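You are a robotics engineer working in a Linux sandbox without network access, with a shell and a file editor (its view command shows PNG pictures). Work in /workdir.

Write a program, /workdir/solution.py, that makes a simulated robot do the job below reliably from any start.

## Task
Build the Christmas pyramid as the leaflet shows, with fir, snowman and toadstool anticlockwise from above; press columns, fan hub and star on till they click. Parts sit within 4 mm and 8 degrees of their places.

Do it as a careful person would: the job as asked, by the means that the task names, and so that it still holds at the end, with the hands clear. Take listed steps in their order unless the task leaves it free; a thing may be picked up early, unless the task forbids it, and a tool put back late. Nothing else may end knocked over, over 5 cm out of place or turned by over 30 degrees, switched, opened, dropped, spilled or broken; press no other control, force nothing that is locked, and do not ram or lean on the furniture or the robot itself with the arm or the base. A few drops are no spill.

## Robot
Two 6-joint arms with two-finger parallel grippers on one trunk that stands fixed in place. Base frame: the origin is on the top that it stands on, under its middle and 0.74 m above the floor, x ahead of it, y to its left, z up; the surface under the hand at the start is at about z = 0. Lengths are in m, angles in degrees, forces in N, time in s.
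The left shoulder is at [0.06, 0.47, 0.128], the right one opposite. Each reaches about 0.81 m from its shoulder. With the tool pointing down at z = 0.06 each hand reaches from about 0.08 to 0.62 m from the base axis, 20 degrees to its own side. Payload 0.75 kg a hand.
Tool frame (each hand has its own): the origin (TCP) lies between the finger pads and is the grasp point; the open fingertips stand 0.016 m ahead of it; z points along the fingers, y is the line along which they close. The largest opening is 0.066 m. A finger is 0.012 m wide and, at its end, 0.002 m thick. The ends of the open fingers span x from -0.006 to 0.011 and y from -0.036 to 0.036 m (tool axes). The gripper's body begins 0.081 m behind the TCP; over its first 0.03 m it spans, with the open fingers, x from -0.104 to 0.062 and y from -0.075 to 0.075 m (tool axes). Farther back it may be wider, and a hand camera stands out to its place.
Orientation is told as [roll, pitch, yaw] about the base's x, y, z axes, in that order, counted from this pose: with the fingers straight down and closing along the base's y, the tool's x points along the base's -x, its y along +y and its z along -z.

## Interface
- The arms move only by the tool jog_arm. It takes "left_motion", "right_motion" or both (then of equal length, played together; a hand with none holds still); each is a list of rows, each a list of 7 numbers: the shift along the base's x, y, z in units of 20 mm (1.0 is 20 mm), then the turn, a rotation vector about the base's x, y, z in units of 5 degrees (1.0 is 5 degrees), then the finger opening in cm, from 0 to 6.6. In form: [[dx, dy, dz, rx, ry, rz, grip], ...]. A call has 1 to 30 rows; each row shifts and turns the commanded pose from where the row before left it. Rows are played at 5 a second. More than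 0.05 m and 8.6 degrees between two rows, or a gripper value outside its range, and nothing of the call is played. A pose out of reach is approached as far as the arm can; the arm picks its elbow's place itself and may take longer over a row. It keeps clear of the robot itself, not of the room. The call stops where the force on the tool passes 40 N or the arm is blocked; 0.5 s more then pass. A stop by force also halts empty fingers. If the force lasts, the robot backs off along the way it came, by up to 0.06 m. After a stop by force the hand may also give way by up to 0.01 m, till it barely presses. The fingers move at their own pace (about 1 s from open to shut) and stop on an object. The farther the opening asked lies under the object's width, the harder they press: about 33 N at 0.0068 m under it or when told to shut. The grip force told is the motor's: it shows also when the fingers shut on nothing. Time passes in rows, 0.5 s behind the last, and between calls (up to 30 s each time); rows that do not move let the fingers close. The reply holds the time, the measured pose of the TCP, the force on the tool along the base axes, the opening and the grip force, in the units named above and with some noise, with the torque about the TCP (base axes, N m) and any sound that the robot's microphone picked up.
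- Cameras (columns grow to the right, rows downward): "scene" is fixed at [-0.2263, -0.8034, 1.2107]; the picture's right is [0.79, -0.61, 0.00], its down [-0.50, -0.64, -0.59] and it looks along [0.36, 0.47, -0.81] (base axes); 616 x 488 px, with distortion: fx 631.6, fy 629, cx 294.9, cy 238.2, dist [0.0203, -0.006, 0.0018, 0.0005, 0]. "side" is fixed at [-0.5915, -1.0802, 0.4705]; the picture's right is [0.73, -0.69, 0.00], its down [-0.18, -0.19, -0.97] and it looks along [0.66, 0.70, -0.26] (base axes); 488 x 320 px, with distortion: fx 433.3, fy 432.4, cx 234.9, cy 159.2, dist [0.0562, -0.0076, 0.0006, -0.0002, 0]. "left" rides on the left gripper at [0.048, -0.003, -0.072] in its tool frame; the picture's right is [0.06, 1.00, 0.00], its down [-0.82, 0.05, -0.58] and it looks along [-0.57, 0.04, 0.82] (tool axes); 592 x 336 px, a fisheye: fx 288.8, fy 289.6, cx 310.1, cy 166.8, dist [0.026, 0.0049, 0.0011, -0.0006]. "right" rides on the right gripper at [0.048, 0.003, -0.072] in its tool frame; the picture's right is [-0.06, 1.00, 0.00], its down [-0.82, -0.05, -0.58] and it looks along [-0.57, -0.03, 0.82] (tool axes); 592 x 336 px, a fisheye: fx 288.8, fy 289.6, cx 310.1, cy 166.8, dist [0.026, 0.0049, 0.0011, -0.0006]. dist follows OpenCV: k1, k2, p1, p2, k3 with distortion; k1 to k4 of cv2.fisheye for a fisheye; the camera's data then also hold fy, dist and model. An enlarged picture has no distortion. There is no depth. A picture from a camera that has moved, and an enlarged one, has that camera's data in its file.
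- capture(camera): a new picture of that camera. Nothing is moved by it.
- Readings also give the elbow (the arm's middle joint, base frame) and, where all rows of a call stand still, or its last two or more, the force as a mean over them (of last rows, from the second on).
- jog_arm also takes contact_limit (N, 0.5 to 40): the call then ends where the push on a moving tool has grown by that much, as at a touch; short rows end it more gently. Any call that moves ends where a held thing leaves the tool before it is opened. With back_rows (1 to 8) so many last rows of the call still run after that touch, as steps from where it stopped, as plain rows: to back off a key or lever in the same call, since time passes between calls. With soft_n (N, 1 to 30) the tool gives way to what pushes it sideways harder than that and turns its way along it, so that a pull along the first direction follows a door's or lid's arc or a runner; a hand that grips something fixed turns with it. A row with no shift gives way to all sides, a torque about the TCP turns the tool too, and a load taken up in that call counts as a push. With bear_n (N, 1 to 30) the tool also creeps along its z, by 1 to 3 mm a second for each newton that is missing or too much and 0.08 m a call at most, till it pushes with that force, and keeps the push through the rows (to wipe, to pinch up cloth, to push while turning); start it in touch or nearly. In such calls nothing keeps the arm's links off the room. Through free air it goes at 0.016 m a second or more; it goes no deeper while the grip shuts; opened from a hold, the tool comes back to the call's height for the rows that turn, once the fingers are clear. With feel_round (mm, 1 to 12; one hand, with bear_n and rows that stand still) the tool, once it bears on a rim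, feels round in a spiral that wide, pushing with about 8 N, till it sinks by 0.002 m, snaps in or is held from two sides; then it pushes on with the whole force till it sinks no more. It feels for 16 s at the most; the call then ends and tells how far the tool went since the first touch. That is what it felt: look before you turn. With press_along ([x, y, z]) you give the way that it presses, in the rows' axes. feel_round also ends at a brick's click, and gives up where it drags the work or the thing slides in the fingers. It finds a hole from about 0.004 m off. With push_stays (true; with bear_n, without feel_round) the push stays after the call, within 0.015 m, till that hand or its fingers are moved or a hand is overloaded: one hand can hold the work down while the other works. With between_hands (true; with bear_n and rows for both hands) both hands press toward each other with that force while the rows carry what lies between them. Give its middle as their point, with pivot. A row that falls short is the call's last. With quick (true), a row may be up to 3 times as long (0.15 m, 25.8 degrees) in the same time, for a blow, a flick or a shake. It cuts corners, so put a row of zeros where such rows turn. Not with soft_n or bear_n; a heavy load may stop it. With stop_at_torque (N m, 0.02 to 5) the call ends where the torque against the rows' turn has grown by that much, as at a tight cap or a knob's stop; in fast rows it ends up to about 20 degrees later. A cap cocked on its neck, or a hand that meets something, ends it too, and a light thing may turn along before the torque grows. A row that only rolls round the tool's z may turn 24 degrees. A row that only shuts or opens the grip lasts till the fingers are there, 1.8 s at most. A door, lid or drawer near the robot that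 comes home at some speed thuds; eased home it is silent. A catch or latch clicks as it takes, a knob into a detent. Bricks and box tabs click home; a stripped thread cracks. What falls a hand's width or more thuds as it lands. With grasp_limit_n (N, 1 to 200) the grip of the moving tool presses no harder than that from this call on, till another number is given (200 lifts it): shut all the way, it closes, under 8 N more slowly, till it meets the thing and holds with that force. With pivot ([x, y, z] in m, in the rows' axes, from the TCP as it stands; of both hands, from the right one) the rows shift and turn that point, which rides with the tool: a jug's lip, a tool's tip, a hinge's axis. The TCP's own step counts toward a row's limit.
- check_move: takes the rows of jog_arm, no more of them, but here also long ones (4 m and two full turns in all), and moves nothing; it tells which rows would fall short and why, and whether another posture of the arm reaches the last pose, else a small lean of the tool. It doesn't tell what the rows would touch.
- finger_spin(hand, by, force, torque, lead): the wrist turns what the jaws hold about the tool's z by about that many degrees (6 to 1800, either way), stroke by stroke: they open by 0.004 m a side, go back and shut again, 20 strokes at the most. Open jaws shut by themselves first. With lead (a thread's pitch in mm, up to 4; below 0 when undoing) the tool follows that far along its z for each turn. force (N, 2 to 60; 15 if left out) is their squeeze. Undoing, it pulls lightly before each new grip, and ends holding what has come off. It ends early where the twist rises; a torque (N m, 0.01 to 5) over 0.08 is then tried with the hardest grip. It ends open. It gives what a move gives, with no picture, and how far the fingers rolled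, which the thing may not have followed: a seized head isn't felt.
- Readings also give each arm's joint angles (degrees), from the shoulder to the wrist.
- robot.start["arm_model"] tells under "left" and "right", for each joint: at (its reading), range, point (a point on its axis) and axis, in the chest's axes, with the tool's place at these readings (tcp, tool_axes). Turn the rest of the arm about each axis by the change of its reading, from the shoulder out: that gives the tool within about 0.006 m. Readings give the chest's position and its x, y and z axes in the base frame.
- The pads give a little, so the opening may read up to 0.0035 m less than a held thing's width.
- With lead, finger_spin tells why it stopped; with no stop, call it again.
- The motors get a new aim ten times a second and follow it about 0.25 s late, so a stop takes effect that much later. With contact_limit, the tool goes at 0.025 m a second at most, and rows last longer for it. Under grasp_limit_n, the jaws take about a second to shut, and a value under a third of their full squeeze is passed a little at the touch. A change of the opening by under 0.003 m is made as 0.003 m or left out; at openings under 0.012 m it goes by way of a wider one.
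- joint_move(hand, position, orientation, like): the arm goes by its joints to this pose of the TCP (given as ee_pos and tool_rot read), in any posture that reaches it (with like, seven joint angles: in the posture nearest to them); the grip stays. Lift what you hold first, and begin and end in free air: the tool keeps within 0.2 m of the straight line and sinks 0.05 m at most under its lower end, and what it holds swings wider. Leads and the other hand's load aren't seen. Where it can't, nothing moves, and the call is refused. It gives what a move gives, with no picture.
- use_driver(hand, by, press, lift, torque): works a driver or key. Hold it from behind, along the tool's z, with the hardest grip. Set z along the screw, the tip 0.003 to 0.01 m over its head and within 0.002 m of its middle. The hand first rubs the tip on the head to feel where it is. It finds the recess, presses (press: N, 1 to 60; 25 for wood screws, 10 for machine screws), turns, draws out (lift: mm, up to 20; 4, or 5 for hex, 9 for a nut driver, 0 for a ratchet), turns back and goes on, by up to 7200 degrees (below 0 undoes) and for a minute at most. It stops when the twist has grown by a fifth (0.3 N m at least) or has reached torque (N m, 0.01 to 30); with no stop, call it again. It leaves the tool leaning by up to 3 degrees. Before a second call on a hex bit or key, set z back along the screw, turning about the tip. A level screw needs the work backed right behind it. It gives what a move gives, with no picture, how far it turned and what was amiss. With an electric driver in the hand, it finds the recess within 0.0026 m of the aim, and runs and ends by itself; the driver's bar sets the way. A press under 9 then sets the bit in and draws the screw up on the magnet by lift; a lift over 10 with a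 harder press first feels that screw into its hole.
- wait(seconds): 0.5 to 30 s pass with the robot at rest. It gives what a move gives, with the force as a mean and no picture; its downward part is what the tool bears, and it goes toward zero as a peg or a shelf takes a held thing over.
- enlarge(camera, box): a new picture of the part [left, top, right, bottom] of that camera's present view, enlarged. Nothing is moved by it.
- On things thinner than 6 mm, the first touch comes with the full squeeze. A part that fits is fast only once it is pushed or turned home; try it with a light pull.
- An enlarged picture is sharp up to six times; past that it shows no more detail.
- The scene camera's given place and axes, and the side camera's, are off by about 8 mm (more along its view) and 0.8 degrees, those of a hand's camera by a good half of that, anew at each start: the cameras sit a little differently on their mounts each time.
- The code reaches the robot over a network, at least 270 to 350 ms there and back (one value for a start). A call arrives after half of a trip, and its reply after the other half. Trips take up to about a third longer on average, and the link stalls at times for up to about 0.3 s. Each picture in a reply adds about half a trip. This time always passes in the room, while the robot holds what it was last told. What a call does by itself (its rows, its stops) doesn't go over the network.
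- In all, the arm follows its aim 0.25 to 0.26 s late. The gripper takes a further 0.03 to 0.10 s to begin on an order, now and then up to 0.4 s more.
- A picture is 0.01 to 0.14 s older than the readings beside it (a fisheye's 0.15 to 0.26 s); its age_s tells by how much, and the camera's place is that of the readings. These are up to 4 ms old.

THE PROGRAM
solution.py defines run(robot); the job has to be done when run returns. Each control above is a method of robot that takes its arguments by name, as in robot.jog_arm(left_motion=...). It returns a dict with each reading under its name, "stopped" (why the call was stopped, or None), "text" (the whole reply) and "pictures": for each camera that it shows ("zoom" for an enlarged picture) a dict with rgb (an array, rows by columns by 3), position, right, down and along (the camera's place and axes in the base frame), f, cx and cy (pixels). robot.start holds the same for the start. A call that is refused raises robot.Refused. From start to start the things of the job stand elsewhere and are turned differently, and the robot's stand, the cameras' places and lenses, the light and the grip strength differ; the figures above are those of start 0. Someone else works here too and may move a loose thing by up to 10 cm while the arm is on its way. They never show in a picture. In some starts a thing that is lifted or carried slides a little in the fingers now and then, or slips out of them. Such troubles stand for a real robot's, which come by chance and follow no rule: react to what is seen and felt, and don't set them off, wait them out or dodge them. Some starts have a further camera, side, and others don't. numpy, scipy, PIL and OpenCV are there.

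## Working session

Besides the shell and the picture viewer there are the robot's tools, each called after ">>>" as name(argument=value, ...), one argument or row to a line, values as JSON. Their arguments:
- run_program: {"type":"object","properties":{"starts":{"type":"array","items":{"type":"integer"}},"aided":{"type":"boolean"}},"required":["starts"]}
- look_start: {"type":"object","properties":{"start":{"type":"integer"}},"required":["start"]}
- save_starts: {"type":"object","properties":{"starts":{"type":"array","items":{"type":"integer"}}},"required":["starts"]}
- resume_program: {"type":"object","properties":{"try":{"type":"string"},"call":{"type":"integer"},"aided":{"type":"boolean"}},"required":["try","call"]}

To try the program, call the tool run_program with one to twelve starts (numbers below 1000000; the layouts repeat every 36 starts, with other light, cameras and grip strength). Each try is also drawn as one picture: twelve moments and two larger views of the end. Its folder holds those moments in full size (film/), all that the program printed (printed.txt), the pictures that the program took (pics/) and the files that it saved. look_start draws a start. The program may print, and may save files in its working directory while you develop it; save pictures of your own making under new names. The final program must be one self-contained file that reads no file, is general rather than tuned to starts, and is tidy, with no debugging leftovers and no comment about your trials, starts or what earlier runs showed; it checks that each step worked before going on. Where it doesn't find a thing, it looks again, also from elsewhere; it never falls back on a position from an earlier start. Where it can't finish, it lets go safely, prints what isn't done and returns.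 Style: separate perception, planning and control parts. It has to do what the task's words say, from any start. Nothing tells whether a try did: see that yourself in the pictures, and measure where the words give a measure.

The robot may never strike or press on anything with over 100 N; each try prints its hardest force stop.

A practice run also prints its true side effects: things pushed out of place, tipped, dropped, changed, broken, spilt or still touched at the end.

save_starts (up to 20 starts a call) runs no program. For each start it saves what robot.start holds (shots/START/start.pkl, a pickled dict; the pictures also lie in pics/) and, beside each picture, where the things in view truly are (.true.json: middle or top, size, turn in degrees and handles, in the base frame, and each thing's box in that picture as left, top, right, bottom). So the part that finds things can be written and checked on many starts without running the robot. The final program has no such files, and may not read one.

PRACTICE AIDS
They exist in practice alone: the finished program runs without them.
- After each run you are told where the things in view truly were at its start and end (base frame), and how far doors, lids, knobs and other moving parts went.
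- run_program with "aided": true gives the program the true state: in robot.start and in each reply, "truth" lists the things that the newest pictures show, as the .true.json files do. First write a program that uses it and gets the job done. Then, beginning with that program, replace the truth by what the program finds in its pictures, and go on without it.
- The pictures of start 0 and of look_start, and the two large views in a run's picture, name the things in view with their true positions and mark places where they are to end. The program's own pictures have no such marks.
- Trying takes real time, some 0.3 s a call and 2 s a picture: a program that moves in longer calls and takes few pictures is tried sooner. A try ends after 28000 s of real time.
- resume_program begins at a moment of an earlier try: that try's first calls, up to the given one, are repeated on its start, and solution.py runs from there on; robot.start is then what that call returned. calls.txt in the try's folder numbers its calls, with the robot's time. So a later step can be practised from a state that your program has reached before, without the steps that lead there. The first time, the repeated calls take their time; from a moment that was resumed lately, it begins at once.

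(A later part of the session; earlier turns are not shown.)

>>> run_program(
  starts=[80,84,87,88,90,127,117,119],
)

```text
start 80: the program ran to its end; ended at 2078 s after 806 calls; force stops 0; side effects: none; picture: runs/035_start80/film.png
truly, at the start (base frame, m): round pyramid base middle [0.34, 0.02, 0.023], turned -90.0 degrees; spindle turntable middle [0.253, -0.173, 0.068], turned -93.0 degrees; little fir middle [0.487, -0.008, 0.028], turned -14.0 degrees; little snowman middle [0.183, -0.277, 0.026], turned 152.0 degrees; little toadstool middle [0.125, -0.2, 0.021], turned -98.0 degrees; thin taper middle [0.381, -0.432, 0.04], turned -69.0 degrees; thin taper middle [0.432, -0.412, 0.04], turned -69.0 degrees; thin taper middle [0.483, -0.392, 0.04], turned -69.0 degrees; three-armed yoke middle [0.435, -0.179, 0.006], turned -91.0 degrees; fan vane middle [0.464, 0.479, 0.008], turned -38.0 degrees; fan vane middle [0.36, 0.16, 0.008], turned 174.0 degrees; fan vane middle [0.32, 0.445, 0.008], turned 39.0 degrees; fan vane middle [0.149, 0.176, 0.008], turned 84.0 degrees; fan vane middle [0.237, 0.277, 0.008], turned -32.0 degrees; fan vane middle [0.483, 0.352, 0.008], turned 66.0 degrees; turned column middle [0.36, -0.38, 0.078], turned -69.0 degrees
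truly, at the end (base frame, m): round pyramid base middle [0.34, 0.02, 0.023], turned -90.0 degrees; spindle turntable middle [0.34, 0.02, 0.096], turned 88.0 degrees; little fir middle [0.322, -0.009, 0.064], turned -2.0 degrees; little snowman middle [0.374, 0.018, 0.062], turned 58.0 degrees; little toadstool middle [0.324, 0.05, 0.057], turned -69.0 degrees; thin taper middle [0.382, 0.093, 0.058], turned 28.0 degrees; thin taper middle [0.381, -0.053, 0.058], turned -162.0 degrees; thin taper middle [0.255, 0.02, 0.058], turned -64.0 degrees; three-armed yoke middle [0.357, 0.02, 0.135], turned -90.0 degrees; fan vane middle [0.375, -0.031, 0.169], turned -55.0 degrees; fan vane middle [0.402, 0.025, 0.169], turned 5.0 degrees; fan vane middle [0.278, 0.015, 0.169], turned -175.0 degrees; fan vane middle [0.304, 0.071, 0.169], turned 125.0 degrees; fan vane middle [0.314, -0.036, 0.169], turned -115.0 degrees; fan vane middle [0.484, 0.348, 0.013], turned 54.0 degrees; turned column middle [0.409, 0.02, 0.083], turned -21.0 degrees
forced drop: 6 vane
  462 forced drop
  470 !! the vane is not between the fingers | None
Setback: the vane is not between the fingers; taking stock.
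 1602 !! no vane can be brought to its place | None
Setback: no vane can be brought to its place; taking stock.
 1674 !! no vane can be brought to its place | None
Setback: no vane can be brought to its place; taking stock.
 1754 !! no vane can be brought to its place | None
Setback: no vane can be brought to its place; taking stock.
 1832 !! no vane can be brought to its place | None
Setback: no vane can be brought to its place; taking stock.
 1911 !! no vane can be brought to its place | None
Setback: no vane can be brought to its place; taking stock.
 1989 !! no vane can be brought to its place | None
Setback: no vane can be brought to its place; taking stock.
 2066 !! no vane can be brought to its place | None
Setback: no vane can be brought to its place; taking stock.
Not fitted: vane, star
calls 806 real 2368 cpu 104

start 84: the program ran to its end; ended at 1843 s after 699 calls; force stops 0; side effects: none; picture: runs/035_start84/film.png
truly, at the start (base frame, m): round pyramid base middle [0.327, 0.028, 0.023], turned -94.0 degrees; spindle turntable middle [0.088, -0.203, 0.068], turned -9.0 degrees; little fir middle [0.289, -0.483, 0.028], turned 170.0 degrees; little snowman middle [0.211, -0.454, 0.026], turned -134.0 degrees; little toadstool middle [0.464, -0.474, 0.021], turned -167.0 degrees; thin taper middle [0.293, -0.391, 0.04], turned -98.0 degrees; thin taper middle [0.348, -0.399, 0.04], turned -98.0 degrees; thin taper middle [0.402, -0.407, 0.04], turned -98.0 degrees; three-armed yoke middle [0.306, -0.19, 0.006], turned 15.0 degrees; fan vane middle [0.306, 0.331, 0.03], turned -175.0 degrees; fan vane middle [0.479, 0.283, 0.008], turned -163.0 degrees; fan vane middle [0.311, 0.261, 0.03], turned -175.0 degrees; fan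 vane middle [0.328, 0.45, 0.008], turned 38.0 degrees; fan vane middle [0.177, 0.232, 0.008], turned 17.0 degrees; fan vane middle [0.449, 0.417, 0.008], turned 143.0 degrees; turned column middle [0.301, -0.336, 0.078], turned -98.0 degrees
truly, at the end (base frame, m): round pyramid base middle [0.327, 0.028, 0.023], turned -95.0 degrees; spindle turntable middle [0.327, 0.028, 0.096], turned -160.0 degrees; little fir middle [0.306, 0.002, 0.064], turned 72.0 degrees; little snowman middle [0.36, 0.022, 0.062], turned -175.0 degrees; little toadstool middle [0.315, 0.06, 0.057], turned -62.0 degrees; thin taper middle [0.243, 0.034, 0.058], turned -96.0 degrees; thin taper middle [0.375, 0.097, 0.058], turned -65.0 degrees; thin taper middle [0.364, -0.048, 0.058], turned -170.0 degrees; three-armed yoke middle [0.318, 0.013, 0.135], turned 145.0 degrees; fan vane middle [0.265, 0.035, 0.169], turned 174.0 degrees; fan vane middle [0.29, -0.022, 0.169], turned -126.0 degrees; fan vane middle [0.352, -0.029, 0.169], turned -66.0 degrees; fan vane middle [0.364, 0.078, 0.169], turned 54.0 degrees; fan vane middle [0.302, 0.085, 0.169], turned 114.0 degrees; fan vane middle [0.389, 0.021, 0.169], turned -6.0 degrees; turned column middle [0.396, 0.023, 0.083], turned -67.0 degrees
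forced drop: 3 None
 1052 !! the hub is not where it was | None
Setback: the hub is not where it was; taking stock.
 1638 !! the left arm finds no way with the star | None
Setback: the left arm finds no way with the star; taking stock.
The pyramid is built.
calls 699 real 2234 cpu 103

start 87: the program ran to its end; ended at 2324 s after 922 calls; force stops 0; side effects: none; picture: runs/035_start87/film.png
truly, at the start (base frame, m): round pyramid base middle [0.309, 0.023, 0.023], turned 19.0 degrees; spindle turntable middle [0.21, -0.2, 0.068], turned 76.0 degrees; little fir middle [0.14, 0.049, 0.028], turned -149.0 degrees; little snowman middle [0.437, -0.462, 0.026], turned 14.0 degrees; little toadstool middle [0.4, -0.52, 0.021], turned 42.0 degrees; thin taper middle [0.22, -0.413, 0.04], turned -84.0 degrees; thin taper middle [0.275, -0.408, 0.04], turned -84.0 degrees; thin taper middle [0.33, -0.402, 0.04], turned -84.0 degrees; three-armed yoke middle [0.397, -0.195, 0.006], turned -90.0 degrees; fan vane middle [0.389, 0.474, 0.008], turned -4.0 degrees; fan vane middle [0.424, 0.37, 0.008], turned 71.0 degrees; fan vane middle [0.099, 0.254, 0.008], turned -133.0 degrees; fan vane middle [0.212, 0.391, 0.008], turned -30.0 degrees; fan vane middle [0.217, 0.299, 0.008], turned 19.0 degrees; fan vane middle [0.43, 0.213, 0.008], turned -103.0 degrees; turned column middle [0.215, -0.358, 0.078], turned -84.0 degrees
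truly, at the end (base frame, m): round pyramid base middle [0.309, 0.022, 0.023], turned 19.0 degrees; spindle turntable middle [0.309, 0.022, 0.096], turned -126.0 degrees; little fir middle [0.305, -0.012, 0.064], turned 92.0 degrees; little snowman middle [0.34, 0.037, 0.062], turned -111.0 degrees; little toadstool middle [0.281, 0.042, 0.057], turned 85.0 degrees; thin taper middle [0.364, 0.086, 0.058], turned 163.0 degrees; thin taper middle [0.226, 0.038, 0.058], turned 165.0 degrees; thin taper middle [0.336, -0.057, 0.058], turned 136.0 degrees; three-armed yoke middle [0.326, 0.019, 0.135], turned -101.0 degrees; fan vane middle [0.293, 0.082, 0.169], turned 105.0 degrees; fan vane middle [0.265, -0.022, 0.169], turned -135.0 degrees; fan vane middle [0.324, -0.038, 0.169], turned -75.0 degrees; fan vane middle [0.352, 0.066, 0.17], turned 45.0 degrees; fan vane middle [0.249, 0.039, 0.169], turned 165.0 degrees; fan vane middle [0.369, 0.006, 0.169], turned -15.0 degrees; turned column middle [0.286, 0.088, 0.083], turned -69.0 degrees
forced drop: 5 None
  870 !! the taper does not go into its place | None
Setback: the taper does not go into its place; taking stock.
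 1226 !! the taper does not go into its place | None
Setback: the taper does not go into its place; taking stock.
 1933 !! the vane is not seen to be home | None
Setback: the vane is not seen to be home; taking stock.
The pyramid is built.
calls 922 real 3039 cpu 115

start 88: the program ran to its end; ended at 2133 s after 899 calls; force stops 0; side effects: none; picture: runs/035_start88/film.png
truly, at the start (base frame, m): round pyramid base middle [0.366, 0.014, 0.023], turned -80.0 degrees; spindle turntable middle [0.282, -0.202, 0.068], turned -8.0 degrees; little fir middle [0.231, -0.307, 0.028], turned -164.0 degrees; little snowman middle [0.074, -0.185, 0.026], turned 3.0 degrees; little toadstool middle [0.232, -0.488, 0.021], turned -72.0 degrees; thin taper middle [0.371, -0.412, 0.04], turned -73.0 degrees; thin taper middle [0.424, -0.396, 0.04], turned -73.0 degrees; thin taper middle [0.477, -0.38, 0.04], turned -73.0 degrees; three-armed yoke middle [0.447, -0.195, 0.006], turned -90.0 degrees; fan vane middle [0.239, 0.413, 0.008], turned -172.0 degrees; fan vane middle [0.184, 0.327, 0.008], turned 34.0 degrees; fan vane middle [0.365, 0.257, 0.013], turned -93.0 degrees; fan vane middle [0.539, 0.284, 0.008], turned -16.0 degrees; fan vane middle [0.557, 0.452, 0.008], turned 50.0 degrees; fan vane middle [0.398, 0.494, 0.008], turned 55.0 degrees; turned column middle [0.355, -0.358, 0.078], turned -73.0 degrees
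truly, at the end (base frame, m): round pyramid base middle [0.366, 0.013, 0.023], turned -80.0 degrees; spindle turntable middle [0.366, 0.013, 0.096], turned 180.0 degrees; little fir middle [0.336, -0.004, 0.064], turned -1.0 degrees; little snowman middle [0.395, -0.004, 0.062], turned -102.0 degrees; little toadstool middle [0.366, 0.047, 0.057], turned 48.0 degrees; thin taper middle [0.394, -0.394, 0.026], turned -57.0 degrees; thin taper middle [0.42, -0.051, 0.058], turned 152.0 degrees; thin taper middle [0.394, 0.092, 0.058], turned -140.0 degrees; three-armed yoke middle [0.447, -0.195, 0.006], turned -90.0 degrees; fan vane middle [0.24, 0.415, 0.008], turned -174.0 degrees; fan vane middle [0.242, 0.372, 0.008], turned 24.0 degrees; fan vane middle [0.365, 0.257, 0.013], turned -93.0 degrees; fan vane middle [0.539, 0.284, 0.008], turned -16.0 degrees; fan vane middle [0.557, 0.452, 0.008], turned 50.0 degrees; fan vane middle [0.398, 0.494, 0.008], turned 55.0 degrees; turned column middle [0.321, 0.066, 0.083], turned -18.0 degrees
forced drop: 2 taper
  309 !! the toadstool sits badly in the fingers | None
Setback: the toadstool sits badly in the fingers; taking stock.
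  615 !! the vane is not between the fingers | None
Setback: the vane is not between the fingers; taking stock.
  720 !! the vane is not between the fingers | None
Setback: the vane is not between the fingers; taking stock.
 1059 forced drop
 1067 !! the taper is not between the fingers | None
Setback: the taper is not between the fingers; taking stock.
 1279 !! the taper has been moved | None
Setback: the taper has been moved; taking stock.
 1708 !! no taper can be brought to its place | None
Setback: no taper can be brought to its place; taking stock.
 1897 !! no taper can be brought to its place | None
Setback: no taper can be brought to its place; taking stock.
 2128 !! no taper can be brought to its place | None
Setback: no taper can be brought to its place; taking stock.
Not fitted: taper, yoke, hub, vane, vane, vane, vane, vane, vane, star
calls 899 real 2372 cpu 138

start 90: the program ran to its end; ended at 2954 s after 1148 calls; force stops 0; side effects: none; picture: runs/035_start90/film.png
truly, at the start (base frame, m): round pyramid base middle [0.38, 0.056, 0.023], turned -89.0 degrees; spindle turntable middle [0.279, -0.169, 0.068], turned -122.0 degrees; little fir middle [0.304, -0.287, 0.028], turned 13.0 degrees; little snowman middle [0.073, -0.155, 0.026], turned 35.0 degrees; little toadstool middle [0.345, -0.467, 0.021], turned 29.0 degrees; thin taper middle [0.457, -0.408, 0.04], turned -95.0 degrees; thin taper middle [0.511, -0.413, 0.04], turned -95.0 degrees; thin taper middle [0.566, -0.418, 0.04], turned -95.0 degrees; three-armed yoke middle [0.436, -0.19, 0.006], turned -88.0 degrees; fan vane middle [0.22, 0.373, 0.008], turned 84.0 degrees; fan vane middle [0.447, 0.181, 0.012], turned 14.0 degrees; fan vane middle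 [0.357, 0.331, 0.03], turned 172.0 degrees; fan vane middle [0.539, 0.473, 0.008], turned 9.0 degrees; fan vane middle [0.208, 0.045, 0.008], turned -92.0 degrees; fan vane middle [0.383, 0.477, 0.008], turned -10.0 degrees; turned column middle [0.462, -0.352, 0.078], turned -95.0 degrees
truly, at the end (base frame, m): round pyramid base middle [0.379, 0.054, 0.023], turned -89.0 degrees; spindle turntable middle [0.379, 0.054, 0.096], turned 97.0 degrees; little fir middle [0.366, 0.022, 0.064], turned -92.0 degrees; little snowman middle [0.413, 0.058, 0.062], turned -74.0 degrees; little toadstool middle [0.359, 0.081, 0.057], turned -80.0 degrees; thin taper middle [0.296, 0.053, 0.058], turned -71.0 degrees; thin taper middle [0.421, 0.128, 0.058], turned -24.0 degrees; thin taper middle [0.423, -0.018, 0.058], turned -15.0 degrees; three-armed yoke middle [0.371, 0.039, 0.135], turned 151.0 degrees; fan vane middle [0.417, 0.005, 0.169], turned -52.0 degrees; fan vane middle [0.42, 0.111, 0.038], turned 131.0 degrees; fan vane middle [0.318, 0.046, 0.169], turned -173.0 degrees; fan vane middle [0.441, 0.062, 0.169], turned 7.0 degrees; fan vane middle [0.356, -0.003, 0.169], turned -113.0 degrees; fan vane middle [0.342, 0.103, 0.169], turned 128.0 degrees; turned column middle [0.448, 0.055, 0.083], turned 61.0 degrees
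forced drop: 4 fir
  422 forced drop
  430 !! the fir is not between the fingers | None
Setback: the fir is not between the fingers; taking stock.
  676 !! the fir sits badly in the fingers | None
Setback: the fir sits badly in the fingers; taking stock.
  893 !! the vane is not between the fingers | None
Setback: the vane is not between the fingers; taking stock.
 2073 !! the vane is not seen to be home | None
Setback: the vane is not seen to be home; taking stock.
 2359 !! no vane can be brought to its place | None
Setback: no vane can be brought to its place; taking stock.
 2647 !! no vane can be brought to its place | None
Setback: no vane can be brought to its place; taking stock.
 2927 !! no vane can be brought to its place | None
Setback: no vane can be brought to its place; taking stock.
stopped: wall clock
calls 1147 real 3700 cpu 278

start 127: the program ran to its end; ended at 1563 s after 623 calls; force stops 0; side effects: none; picture: runs/035_start127/film.png
truly, at the start (base frame, m): round pyramid base middle [0.362, -0.038, 0.023], turned -86.0 degrees; spindle turntable middle [0.148, -0.108, 0.068], turned 164.0 degrees; little fir middle [0.363, -0.574, 0.028], turned 33.0 degrees; little snowman middle [0.233, -0.535, 0.026], turned 118.0 degrees; little toadstool middle [0.081, -0.301, 0.021], turned 27.0 degrees; thin taper middle [0.402, -0.462, 0.04], turned -94.0 degrees; thin taper middle [0.457, -0.466, 0.04], turned -94.0 degrees; thin taper middle [0.512, -0.47, 0.04], turned -94.0 degrees; three-armed yoke middle [0.405, -0.245, 0.006], turned -89.0 degrees; fan vane middle [0.316, 0.339, 0.008], turned 4.0 degrees; fan vane middle [0.561, 0.392, 0.008], turned 62.0 degrees; fan vane middle [0.398, 0.45, 0.008], turned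 103.0 degrees; fan vane middle [0.49, 0.302, 0.013], turned 75.0 degrees; fan vane middle [0.346, 0.189, 0.008], turned -124.0 degrees; fan vane middle [0.236, 0.13, 0.008], turned -114.0 degrees; turned column middle [0.407, -0.406, 0.078], turned -94.0 degrees
truly, at the end (base frame, m): round pyramid base middle [0.361, -0.039, 0.023], turned -86.0 degrees; spindle turntable middle [0.361, -0.039, 0.096], turned -37.0 degrees; little fir middle [0.34, -0.067, 0.064], turned -59.0 degrees; little snowman middle [0.395, -0.043, 0.062], turned 56.0 degrees; little toadstool middle [0.348, -0.008, 0.057], turned -169.0 degrees; thin taper middle [0.408, -0.109, 0.058], turned 19.0 degrees; thin taper middle [0.278, -0.044, 0.058], turned 85.0 degrees; thin taper middle [0.398, 0.036, 0.058], turned 135.0 degrees; three-armed yoke middle [0.308, -0.252, 0.006], turned -89.0 degrees; fan vane middle [0.316, 0.339, 0.008], turned 4.0 degrees; fan vane middle [0.49, 0.437, 0.008], turned -5.0 degrees; fan vane middle [0.369, 0.439, 0.008], turned -104.0 degrees; fan vane middle [0.5, 0.303, 0.008], turned 76.0 degrees; fan vane middle [0.309, 0.241, 0.008], turned 115.0 degrees; fan vane middle [0.236, 0.13, 0.008], turned -114.0 degrees; turned column middle [0.43, -0.034, 0.083], turned -42.0 degrees
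forced drop: 7 None
  490 !! the vane is not where it was | None
Setback: the vane is not where it was; taking stock.
 1086 !! the yoke is not where it was | None
Setback: the yoke is not where it was; taking stock.
 1166 !! no yoke can be brought to its place | None
Setback: no yoke can be brought to its place; taking stock.
 1242 !! no yoke can be brought to its place | None
Setback: no yoke can be brought to its place; taking stock.
 1314 !! no yoke can be brought to its place | None
Setback: no yoke can be brought to its place; taking stock.
 1386 !! no yoke can be brought to its place | None
Setback: no yoke can be brought to its place; taking stock.
 1458 !! no yoke can be brought to its place | None
Setback: no yoke can be brought to its place; taking stock.
 1556 !! the vane is not where it was | None
Setback: the vane is not where it was; taking stock.
Not fitted: yoke, hub, vane, vane, vane, vane, vane, vane, star
calls 623 real 1696 cpu 92

start 117: the program ran to its end; ended at 2005 s after 767 calls; force stops 0; side effects: none; picture: runs/035_start117/film.png
truly, at the start (base frame, m): round pyramid base middle [0.34, 0.02, 0.023], turned -90.0 degrees; spindle turntable middle [0.154, -0.157, 0.068], turned 170.0 degrees; little fir middle [0.194, -0.271, 0.028], turned 149.0 degrees; little snowman middle [0.283, -0.296, 0.026], turned -180.0 degrees; little toadstool middle [0.254, -0.235, 0.021], turned -174.0 degrees; thin taper middle [0.354, -0.413, 0.04], turned -96.0 degrees; thin taper middle [0.409, -0.419, 0.04], turned -96.0 degrees; thin taper middle [0.464, -0.425, 0.04], turned -96.0 degrees; three-armed yoke middle [0.418, -0.217, 0.006], turned -158.0 degrees; fan vane middle [0.298, 0.313, 0.008], turned 143.0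 degrees; fan vane middle [0.36, 0.17, 0.008], turned -174.0 degrees; fan vane middle [0.439, 0.43, 0.008], turned -67.0 degrees; fan vane middle [0.449, 0.344, 0.03], turned 5.0 degrees; fan vane middle [0.159, 0.267, 0.008], turned 170.0 degrees; fan vane middle [0.297, 0.458, 0.008], turned 70.0 degrees; turned column middle [0.36, -0.357, 0.078], turned -96.0 degrees
truly, at the end (base frame, m): round pyramid base middle [0.34, 0.02, 0.023], turned -90.0 degrees; spindle turntable middle [0.34, 0.02, 0.096], turned 16.0 degrees; little fir middle [0.349, -0.013, 0.064], turned -21.0 degrees; little snowman middle [0.364, 0.045, 0.062], turned -132.0 degrees; little toadstool middle [0.307, 0.028, 0.057], turned -8.0 degrees; thin taper middle [0.256, 0.02, 0.058], turned 113.0 degrees; thin taper middle [0.382, 0.093, 0.058], turned -8.0 degrees; thin taper middle [0.382, -0.053, 0.058], turned -171.0 degrees; three-armed yoke middle [0.331, 0.005, 0.135], turned 150.0 degrees; fan vane middle [0.281, 0.039, 0.169], turned 163.0 degrees; fan vane middle [0.399, 0.002, 0.169], turned -17.0 degrees; fan vane middle [0.353, -0.04, 0.169], turned -77.0 degrees; fan vane middle [0.385, 0.062, 0.169], turned 43.0 degrees; fan vane middle [0.294, -0.022, 0.169], turned -137.0 degrees; fan vane middle [0.326, 0.081, 0.169], turned 103.0 degrees; turned column middle [0.306, -0.04, 0.083], turned 21.0 degrees
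forced drop: 0 column
  239 !! the turntable is not where it was | None
Setback: the turntable is not where it was; taking stock.
  688 forced drop
  697 !! the column is not between the fingers | None
Setback: the column is not between the fingers; taking stock.
 1846 !! the left arm finds no way with the star | None
Setback: the left arm finds no way with the star; taking stock.
The pyramid is built.
calls 767 real 2500 cpu 98

start 119: the program ran to its end; ended at 1690 s after 641 calls; force stops 0; side effects: none; picture: runs/035_start119/film.png
truly, at the start (base frame, m): round pyramid base middle [0.34, 0.02, 0.023], turned -90.0 degrees; spindle turntable middle [0.249, -0.179, 0.068], turned 168.0 degrees; little fir middle [0.261, -0.434, 0.028], turned -170.0 degrees; little snowman middle [0.266, -0.275, 0.026], turned -7.0 degrees; little toadstool middle [0.168, -0.37, 0.021], turned 115.0 degrees; thin taper middle [0.351, -0.45, 0.04], turned -71.0 degrees; thin taper middle [0.403, -0.432, 0.04], turned -71.0 degrees; thin taper middle [0.455, -0.413, 0.04], turned -71.0 degrees; three-armed yoke middle [0.447, -0.2, 0.006], turned -88.0 degrees; fan vane middle [0.426, 0.503, 0.008], turned 85.0 degrees; fan vane middle [0.209, 0.342, 0.008], turned 145.0 degrees; fan vane middle [0.482, 0.206, 0.014], turned 91.0 degrees; fan vane middle [0.328, 0.46, 0.008], turned -92.0 degrees; fan vane middle [0.327, 0.281, 0.008], turned -101.0 degrees; fan vane middle [0.55, 0.4, 0.008], turned -74.0 degrees; turned column middle [0.332, -0.397, 0.078], turned -71.0 degrees
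truly, at the end (base frame, m): round pyramid base middle [0.34, 0.02, 0.023], turned -90.0 degrees; spindle turntable middle [0.34, 0.02, 0.096], turned -30.0 degrees; little fir middle [0.323, -0.01, 0.064], turned -119.0 degrees; little snowman middle [0.374, 0.02, 0.062], turned -102.0 degrees; little toadstool middle [0.323, 0.05, 0.057], turned 119.0 degrees; thin taper middle [0.383, -0.053, 0.058], turned 26.0 degrees; thin taper middle [0.382, 0.093, 0.058], turned 28.0 degrees; thin taper middle [0.256, 0.02, 0.058], turned -62.0 degrees; three-armed yoke middle [0.357, 0.019, 0.135], turned -90.0 degrees; fan vane middle [0.278, 0.019, 0.169], turned -179.0 degrees; fan vane middle [0.31, -0.034, 0.169], turned -119.0 degrees; fan vane middle [0.37, 0.074, 0.169], turned 61.0 degrees; fan vane middle [0.402, 0.021, 0.169], turned 1.0 degrees; fan vane middle [0.372, -0.033, 0.169], turned -59.0 degrees; fan vane middle [0.308, 0.073, 0.169], turned 121.0 degrees; turned column middle [0.306, -0.04, 0.083], turned -28.0 degrees
forced drop: 1 None
 1017 !! the hub is not where it was | None
Setback: the hub is not where it was; taking stock.
The pyramid is built.
calls 641 real 2008 cpu 74
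```

```bash
cd /workdir; ls src dev runs | head -120; wc -l src/*
```

```text
dev:
__pycache__
base0.py
build.py
c1.py
c2.py
c3.py
c4.py
c5.py
cal008.pkl
d1.py
d2.py
d3.py
d4.py
d5.py
d6.py
d7.py
d8.py
det018.pkl
det_0.pkl
det_1.pkl
det_10.pkl
det_2.pkl
det_3.pkl
det_4.pkl
det_5.pkl
det_7.pkl
e1.py
e2.py
e3.py
ed.py
eng.py
ex.py
f_base.py
f_base2.py
f_finger.py
f_finger2.py
f_lathes.py
f_rest.py
f_toad.py
f_vane.py
f_vane2.py
f_vane3.py
g1.py
g2.py
g3.py
g9.py
gmm.py
harness.py
k1.py
k2.py
k3.py
k4.py
k5.py
k6.py
k7.py
k8.py
k9.py
l1.py
l2.py
l3.py
l4.py
l5.py
l6.py
l7.py
lk
p1.py
probe_hits.pkl
q1.py
q10.py
q11.py
q12.py
q2.py
q3.py
q4.py
q5.py
q6.py
q7.py
q8.py
q9.py
quiet.md
s0.py
s1.py
shapefit.py
t1.py
t2.py
t3.py
t4.py
tones.pkl
v.py
z1.py
z2.py

runs:
002_start0
003_start0
004_start0
005_start0
006_start8
007_start2
008_start0
009_start0
010_start0
010_start3
011_start0
011_start3
011_start5
012_start0
012_start3
013_start0
014_start0
014_start3
015_start0
015_start1
015_start3
017_start0
018_start0
018_start1
018_start2
018_start3
    16 src/00_head.py
    94 src/10_maths.py
    97 src/20_mesh.py
   202 src/30_shapes.py
    77 src/35_paints.py
   250 src/40_vision.py
   240 src/45_detect.py
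    98 src/50_chain.py
   217 src/55_space.py
    89 src/58_calibration.py
   211 src/60_grips.py
   178 src/70_arm.py
   216 src/75_bench.py
   328 src/80_handling.py
   375 src/90_job.py
  2688 total
```

```bash
cd /workdir; cat src/60_grips.py
```

```text
# ----------------------------------------------------------------------------
# Planning: how to hold a part, and by which way to bring it to its place
# ----------------------------------------------------------------------------

PAD_X, TIP_Z = 3.8 * MM, 16.3 * MM
EYE_IN_TOOL = np.array([0.048, 0, -0.072])
STANDOFF = 0.06


class Grip:
    """The tool's pose in a part's frame, with the openings before, in and after the hold."""

    def __init__(self, point, closing, along, width, bite, cost, rough):
        axes = np.c_[np.cross(closing, along), closing, along]
        self.pad = np.array([PAD_X, 0, TIP_Z - bite])
        self.pose = frame(axes, point - axes @ self.pad)
        self.slant = angle_between(apply(self.pose, EYE_IN_TOOL) - point, EZ)
        self.point, self.width, self.rough = point, width, rough
        self.cost = cost + 2 * np.exp(-(self.slant / (24 * DEG)) ** 2)
        self.wide = min(WIDEST, width + (8 if rough else 11) * MM)
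        self.hand = Hand(self.wide)

    def suits(self, kind):
        """Whether the hand, shut on the part, touches it with the pads alone, and its foot can be made out."""
        points = apply(inverse(self.pose), kind.fine)
        pads = points[:, 2] > -12 * MM
        distances = Hand(self.width).distances(points)
        near_miss = min(Hand(self.width + 4 * MM).distances(points + np.array([x, 0, -1.5]) * MM).min() for x in (-1.5, 1.5))
        return (distances[pads].min() > -0.4 * MM and distances[~pads].min(initial=1) > 0.5 * MM
                and (self.rough or near_miss > 0) and (kind is not TOADSTOOL or self.slant > 25 * DEG))


def pinches(point, width, bite, cost=0.0, closings=(EY,), down=-EZ, rough=False):
    """Grips on one spot (mm) at all tilts; the fingertips reach past that spot by the bite.

    A rough grip is good for moving a part on the table, but not for fitting it."""
    return [Grip(np.array(point) * MM, closing, rot(closing * tilt) @ down, width * MM, bite * MM,
                 cost + 0.8 * tilt ** 2, rough)
            for closing in closings for tilt in np.arange(-90, 91, 10) * DEG if not rough or abs(tilt) < 45 * DEG]


def shallow_pinches(height, width, bite):
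    """Grips from the side with the fingertips alone, for a round part that has fallen over."""
    return [grip for grip in pinches((0, 0, height), width, bite, 4.0) if abs(grip.pose[2, 2]) < 0.8]


def rough_pinches(kind, point, roll, cost, axis=EX, across=EY):
    """Grips across a part that lies on the table, rolled about its long axis, as wide as the part is there."""
    closing, rest = rot(axis * roll * DEG) @ across, kind.rests[0]
    near = kind.fine / MM - point
    width = 2 * (near[np.abs(near @ axis) < 8] @ closing).max()
    lean = abs(rest[2, :3] @ closing)
    bite = min(6.0, (apply(rest, np.array(point) * MM)[2] / MM - 2 - (width / 2 + 6) * lean) / np.sqrt(1 - lean ** 2))
    down = unit(closing * (rest[2, :3] @ closing) - rest[2, :3])
    return pinches(point, width, bite, cost, (closing, -closing), down, rough=True)


GRIPS = {kind: [grip for grip in grips if grip.suits(kind)] for kind, grips in {
    TURNTABLE: pinches((0, 0, 80), 12.9, 9) + pinches((0, 0, 58), 12.9, 9, 0.3),
    FIR: pinches((0, 0, 26.8), 21.8, 8) + shallow_pinches(26.8, 21.8, 4),
    SNOWMAN: pinches((0, 0, 48.5), 13.8, 3.5) + pinches((0, 0, 40), 21.7, 9, 0.5) + shallow_pinches(40, 21.7, 4),
    TOADSTOOL: pinches((0, 0, 26.6), 28, 8),
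    COLUMN: pinches((0, 0, 98), 19.8, 9) + pinches((0, 0, 47.6), 18.1, 9, 1.0) + shallow_pinches(98, 19.8, 4.5)
    + shallow_pinches(47.6, 18.1, 4.5),
    TAPER: pinches((0, 0, 48), 13.7, 9) + pinches((0, 0, 36), 13.7, 6, 0.5) + shallow_pinches(48, 13.7, 2.8),
    YOKE: pinches((26, 0, 7.5), 13.2, 3.5, 0, (EY, -EY)) + pinches((42, 0, 7.5), 13.2, 3.5, 0.5, (EY, -EY)),
    HUB: pinches((0, 0, 12), 57.3, 7) + pinches((0, 0, 15), 57.3, 5, 1.0),
    VANE: pinches((10, 0, 8.5), 9.8, 4) + pinches((15, 0, 7), 9.8, 5, 0.3)
    + pinches((10, 0, 8.5), 9.8, 4, 1.0, (-EY,)) + pinches((15, 0, 7), 9.8, 5, 1.3, (-EY,))
    + rough_pinches(VANE, (42, 0, 6), 33, 1.5) + rough_pinches(VANE, (58, 0, 6), 35, 2.5)
    + rough_pinches(VANE, (15, 0, 6), 40, 3.0) + rough_pinches(VANE, (15, 0, 6), 18, 2.0)
    + pinches((13.25, -2.5, 9.5), 36.5, 1.5, 3.0, (EX, -EX), rot(EX * 30 * DEG) @ -EZ, rough=True),
    STAR: pinches((0, 0, 19.5), 22.2, 3.8, 0, (EX,)) + pinches((0, 0, 33.7), 10, 9, 1.0)
    + [grip for roll in (0, -16, 16, -25, 25, -34, 34)
       for grip in rough_pinches(STAR, (0, 0, 7), roll, 1 + (roll / 14) ** 2, EZ, EX)],
}.items()}


def backed(tool, distance=STANDOFF):
    """Tool poses drawn back along their own axis."""
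    return tool @ frame(None, EZ * -distance)


def raised(tool, height):
    return frame(None, EZ * height) @ tool


def strain(chain, joints):
    """How ill postures suit fine work; infinite where they cannot be taken."""
    stretch = np.maximum(62 * DEG - joints[..., 2], 0) / (12 * DEG)
    straight = np.maximum(30 * DEG - joints[..., 4], 0) / (12 * DEG)
    twist = joints[..., 3] / (70 * DEG)
    return np.where(chain.leeway(joints) > 6 * DEG, stretch ** 2 + straight ** 2 + twist ** 2, np.inf)


class Holds:
    """All ways for one arm to hold a part at some poses; their room is checked only on demand."""

    def __init__(self, arm, kind, poses, spaces, rise):
        self.arm, self.kind, self.poses, self.spaces, self.rise, chain = arm, kind, poses, spaces, rise, arm.chain
        spins = turns_about_z(np.arange(0, 360 / kind.folds, 15) * DEG if kind in (TURNTABLE, HUB) else [0])
        self.grips = GRIPS[kind] * len(spins)
        in_part = np.array([spin @ grip.pose for spin in spins for grip in GRIPS[kind]])
        self.tools = np.array(poses)[:, None, None] @ turns_about_z(kind.turns) @ in_part[:, None]
        self.costs = strain(chain, chain.solve(self.tools)) + np.array([[grip.cost] for grip in self.grips]) / 2
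        for other in (backed(self.tools), raised(self.tools, rise)):
            self.costs += 0.2 * strain(chain, chain.solve(other))
        for tool in arm.shunned:
            apart = (self.tools - tool)[..., :3, :] / [0.6, 0.6, 0.6, 0.04]
            self.costs += 5 * np.exp(-np.sum(apart ** 2, (-2, -1)))
        if not kind.folds:
            self.costs += (self.tools[..., 2, 1] / 0.2) ** 2
        for number, grip in enumerate(self.grips):
            hand, tools = grip.hand, self.tools[:, number]
            heights = tools[..., 2, :3] @ hand.corners.T + tools[..., 2, 3:] - np.repeat(hand.slack, 8)
            self.costs[:, number][heights.min(-1) < 1.2 * MM] = np.inf
        self.checked = np.zeros(self.costs.shape, bool)

    def bar_rough(self):
        self.costs[:, [grip.rough for grip in self.grips]] = np.inf
        return self

    @property
    def least(self):
        return self.costs.min(2)

    def tool(self, pose, grip):
        return self.tools[pose, grip, self.costs[pose, grip].argmin()]

    def settled(self, pose, grip):
        """Check the room for the cheapest turn of this hold; True if that was known already."""
        index = pose, grip, self.costs[pose, grip].argmin()
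        if self.checked[index]:
            return True
        self.checked[index] = True
        tool, hand, room = self.tools[index], self.grips[grip].hand, np.inf
        for other, extra in ((tool, 0), (backed(tool), 4 * MM), (raised(tool, self.rise), 0),
                             (backed(tool, STANDOFF / 2), 0), (raised(tool, self.rise / 2), 0)):
            room = min(room, self.spaces[pose].clearance(hand, self.arm.chain.solve(other)) - extra)
            if room < 1 * MM:
                break
        self.costs[index] += np.inf if room < 1 * MM else (max(7 * MM - room, 0) / (4 * MM)) ** 2 + self.hidden(pose, tool)
        return False

    def hidden(self, pose, tool):
        """A cost for whatever stands between the hand's camera and the lifted part."""
        points = apply(raised(self.poses[pose], self.rise), self.kind.coarse[::len(self.kind.coarse) // 25 + 1])
        return 14 * (1 - share_in_sight(self.spaces[pose], apply(raised(tool, self.rise), EYE_IN_TOOL), points))


Leg = namedtuple("Leg", "arm grip pick place goal cost")


def first_leg(*layers):
    """The first leg of the cheapest way from a start, by way of any stops, to one of the ends; or None.

    Each layer lists both arms' holds at its poses. A leg keeps its arm and its grip."""
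    for _ in range(5000):
        tables = [np.array([holds.least for holds in layer]) for layer in layers]
        onward = [np.zeros(tables[-1].shape[1])]
        for here, there in zip(tables[-2::-1], tables[::-1]):
            onward.insert(0, (here + (there + onward[0][:, None]).min(1, keepdims=True)).min((0, 2)))
        if np.isinf(onward[0][0]):
            break
        way, pose = [], 0
        for number in range(len(layers) - 1):
            costs = tables[number][:, pose, None] + tables[number + 1] + onward[number + 1][:, None]
            side, goal, grip = np.unravel_index(costs.argmin(), costs.shape)
            way += [(layers[number][side], pose, grip), (layers[number + 1][side], goal, grip)]
            pose = goal
        if all(holds.settled(pose, grip) for holds, pose, grip in [way[0]] + way[:0:-1]):
            (start, _, grip), (end, goal, _) = way[:2]
            return Leg(start.arm, start.grips[grip], start.tool(0, grip), end.tool(goal, grip), goal, onward[0][0])
    return None


def leg_down(stops, grip):
    """The cheapest way to put down a part that is held with this grip, or None."""
    stops.costs[:, [other is not grip for other in stops.grips]] = np.inf
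    for _ in range(4000):
        goal, number = np.unravel_index(stops.least.argmin(), stops.least.shape)
        if np.isinf(stops.least[goal, number]):
            break
        if stops.settled(goal, number):
            return Leg(stops.arm, grip, None, stops.tool(goal, number), goal, stops.least[goal, number])
    return None


def stopping_poses(part, things, stand):
    """Poses on free spots of the table where a part can be put down and taken anew.

    A part that has fallen over may also be put down as it lies."""
    kind = part.kind
    taken = np.vstack([stand[:, :3]] + [apply(thing.pose, thing.kind.coarse) for thing in things if thing is not part])
    spots = np.mgrid[0.14:0.5:0.02, -0.44:0.45:0.02, 0:1].reshape(3, -1).T
    rests = [kind.rests[0] if kind in (VANE, STAR) else np.eye(4)]
    if part in things and all(angle_between(part.pose[2, :3], usual) > 25 * DEG for usual in (rests[0][2, :3], EZ)):
        rests.append(at_rest(kind, part.pose))
    poses = []
    for rest in rests:
        rest = shifted(rest, -apply(rest, kind.middle) * [1, 1, 0])
        breadth = np.hypot(*apply(rest, kind.verts)[:, :2].T).max()
        room = np.minimum(cdist(spots[:, :2], taken[:, :2]).min(1) - breadth, 0.07)
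        chosen = []
        for wanted in (part.middle, (0.3, 0.25, 0), (0.3, -0.25, 0), (0.22, 0.1, 0), (0.22, -0.1, 0), (0.4, 0.1, 0)):
            best = np.argmax(4 * room - np.linalg.norm(spots - wanted, axis=1))
            if room[best] > 0.015 and best not in chosen:
                chosen.append(best)
        yaws = np.arange(0, 360 if rest[2, 2] < 0.99 else 120 if kind.folds else 1, 20) * DEG
        poses += [upright(spots[index], yaw) @ rest for index in chosen for yaw in yaws]
    return poses
```

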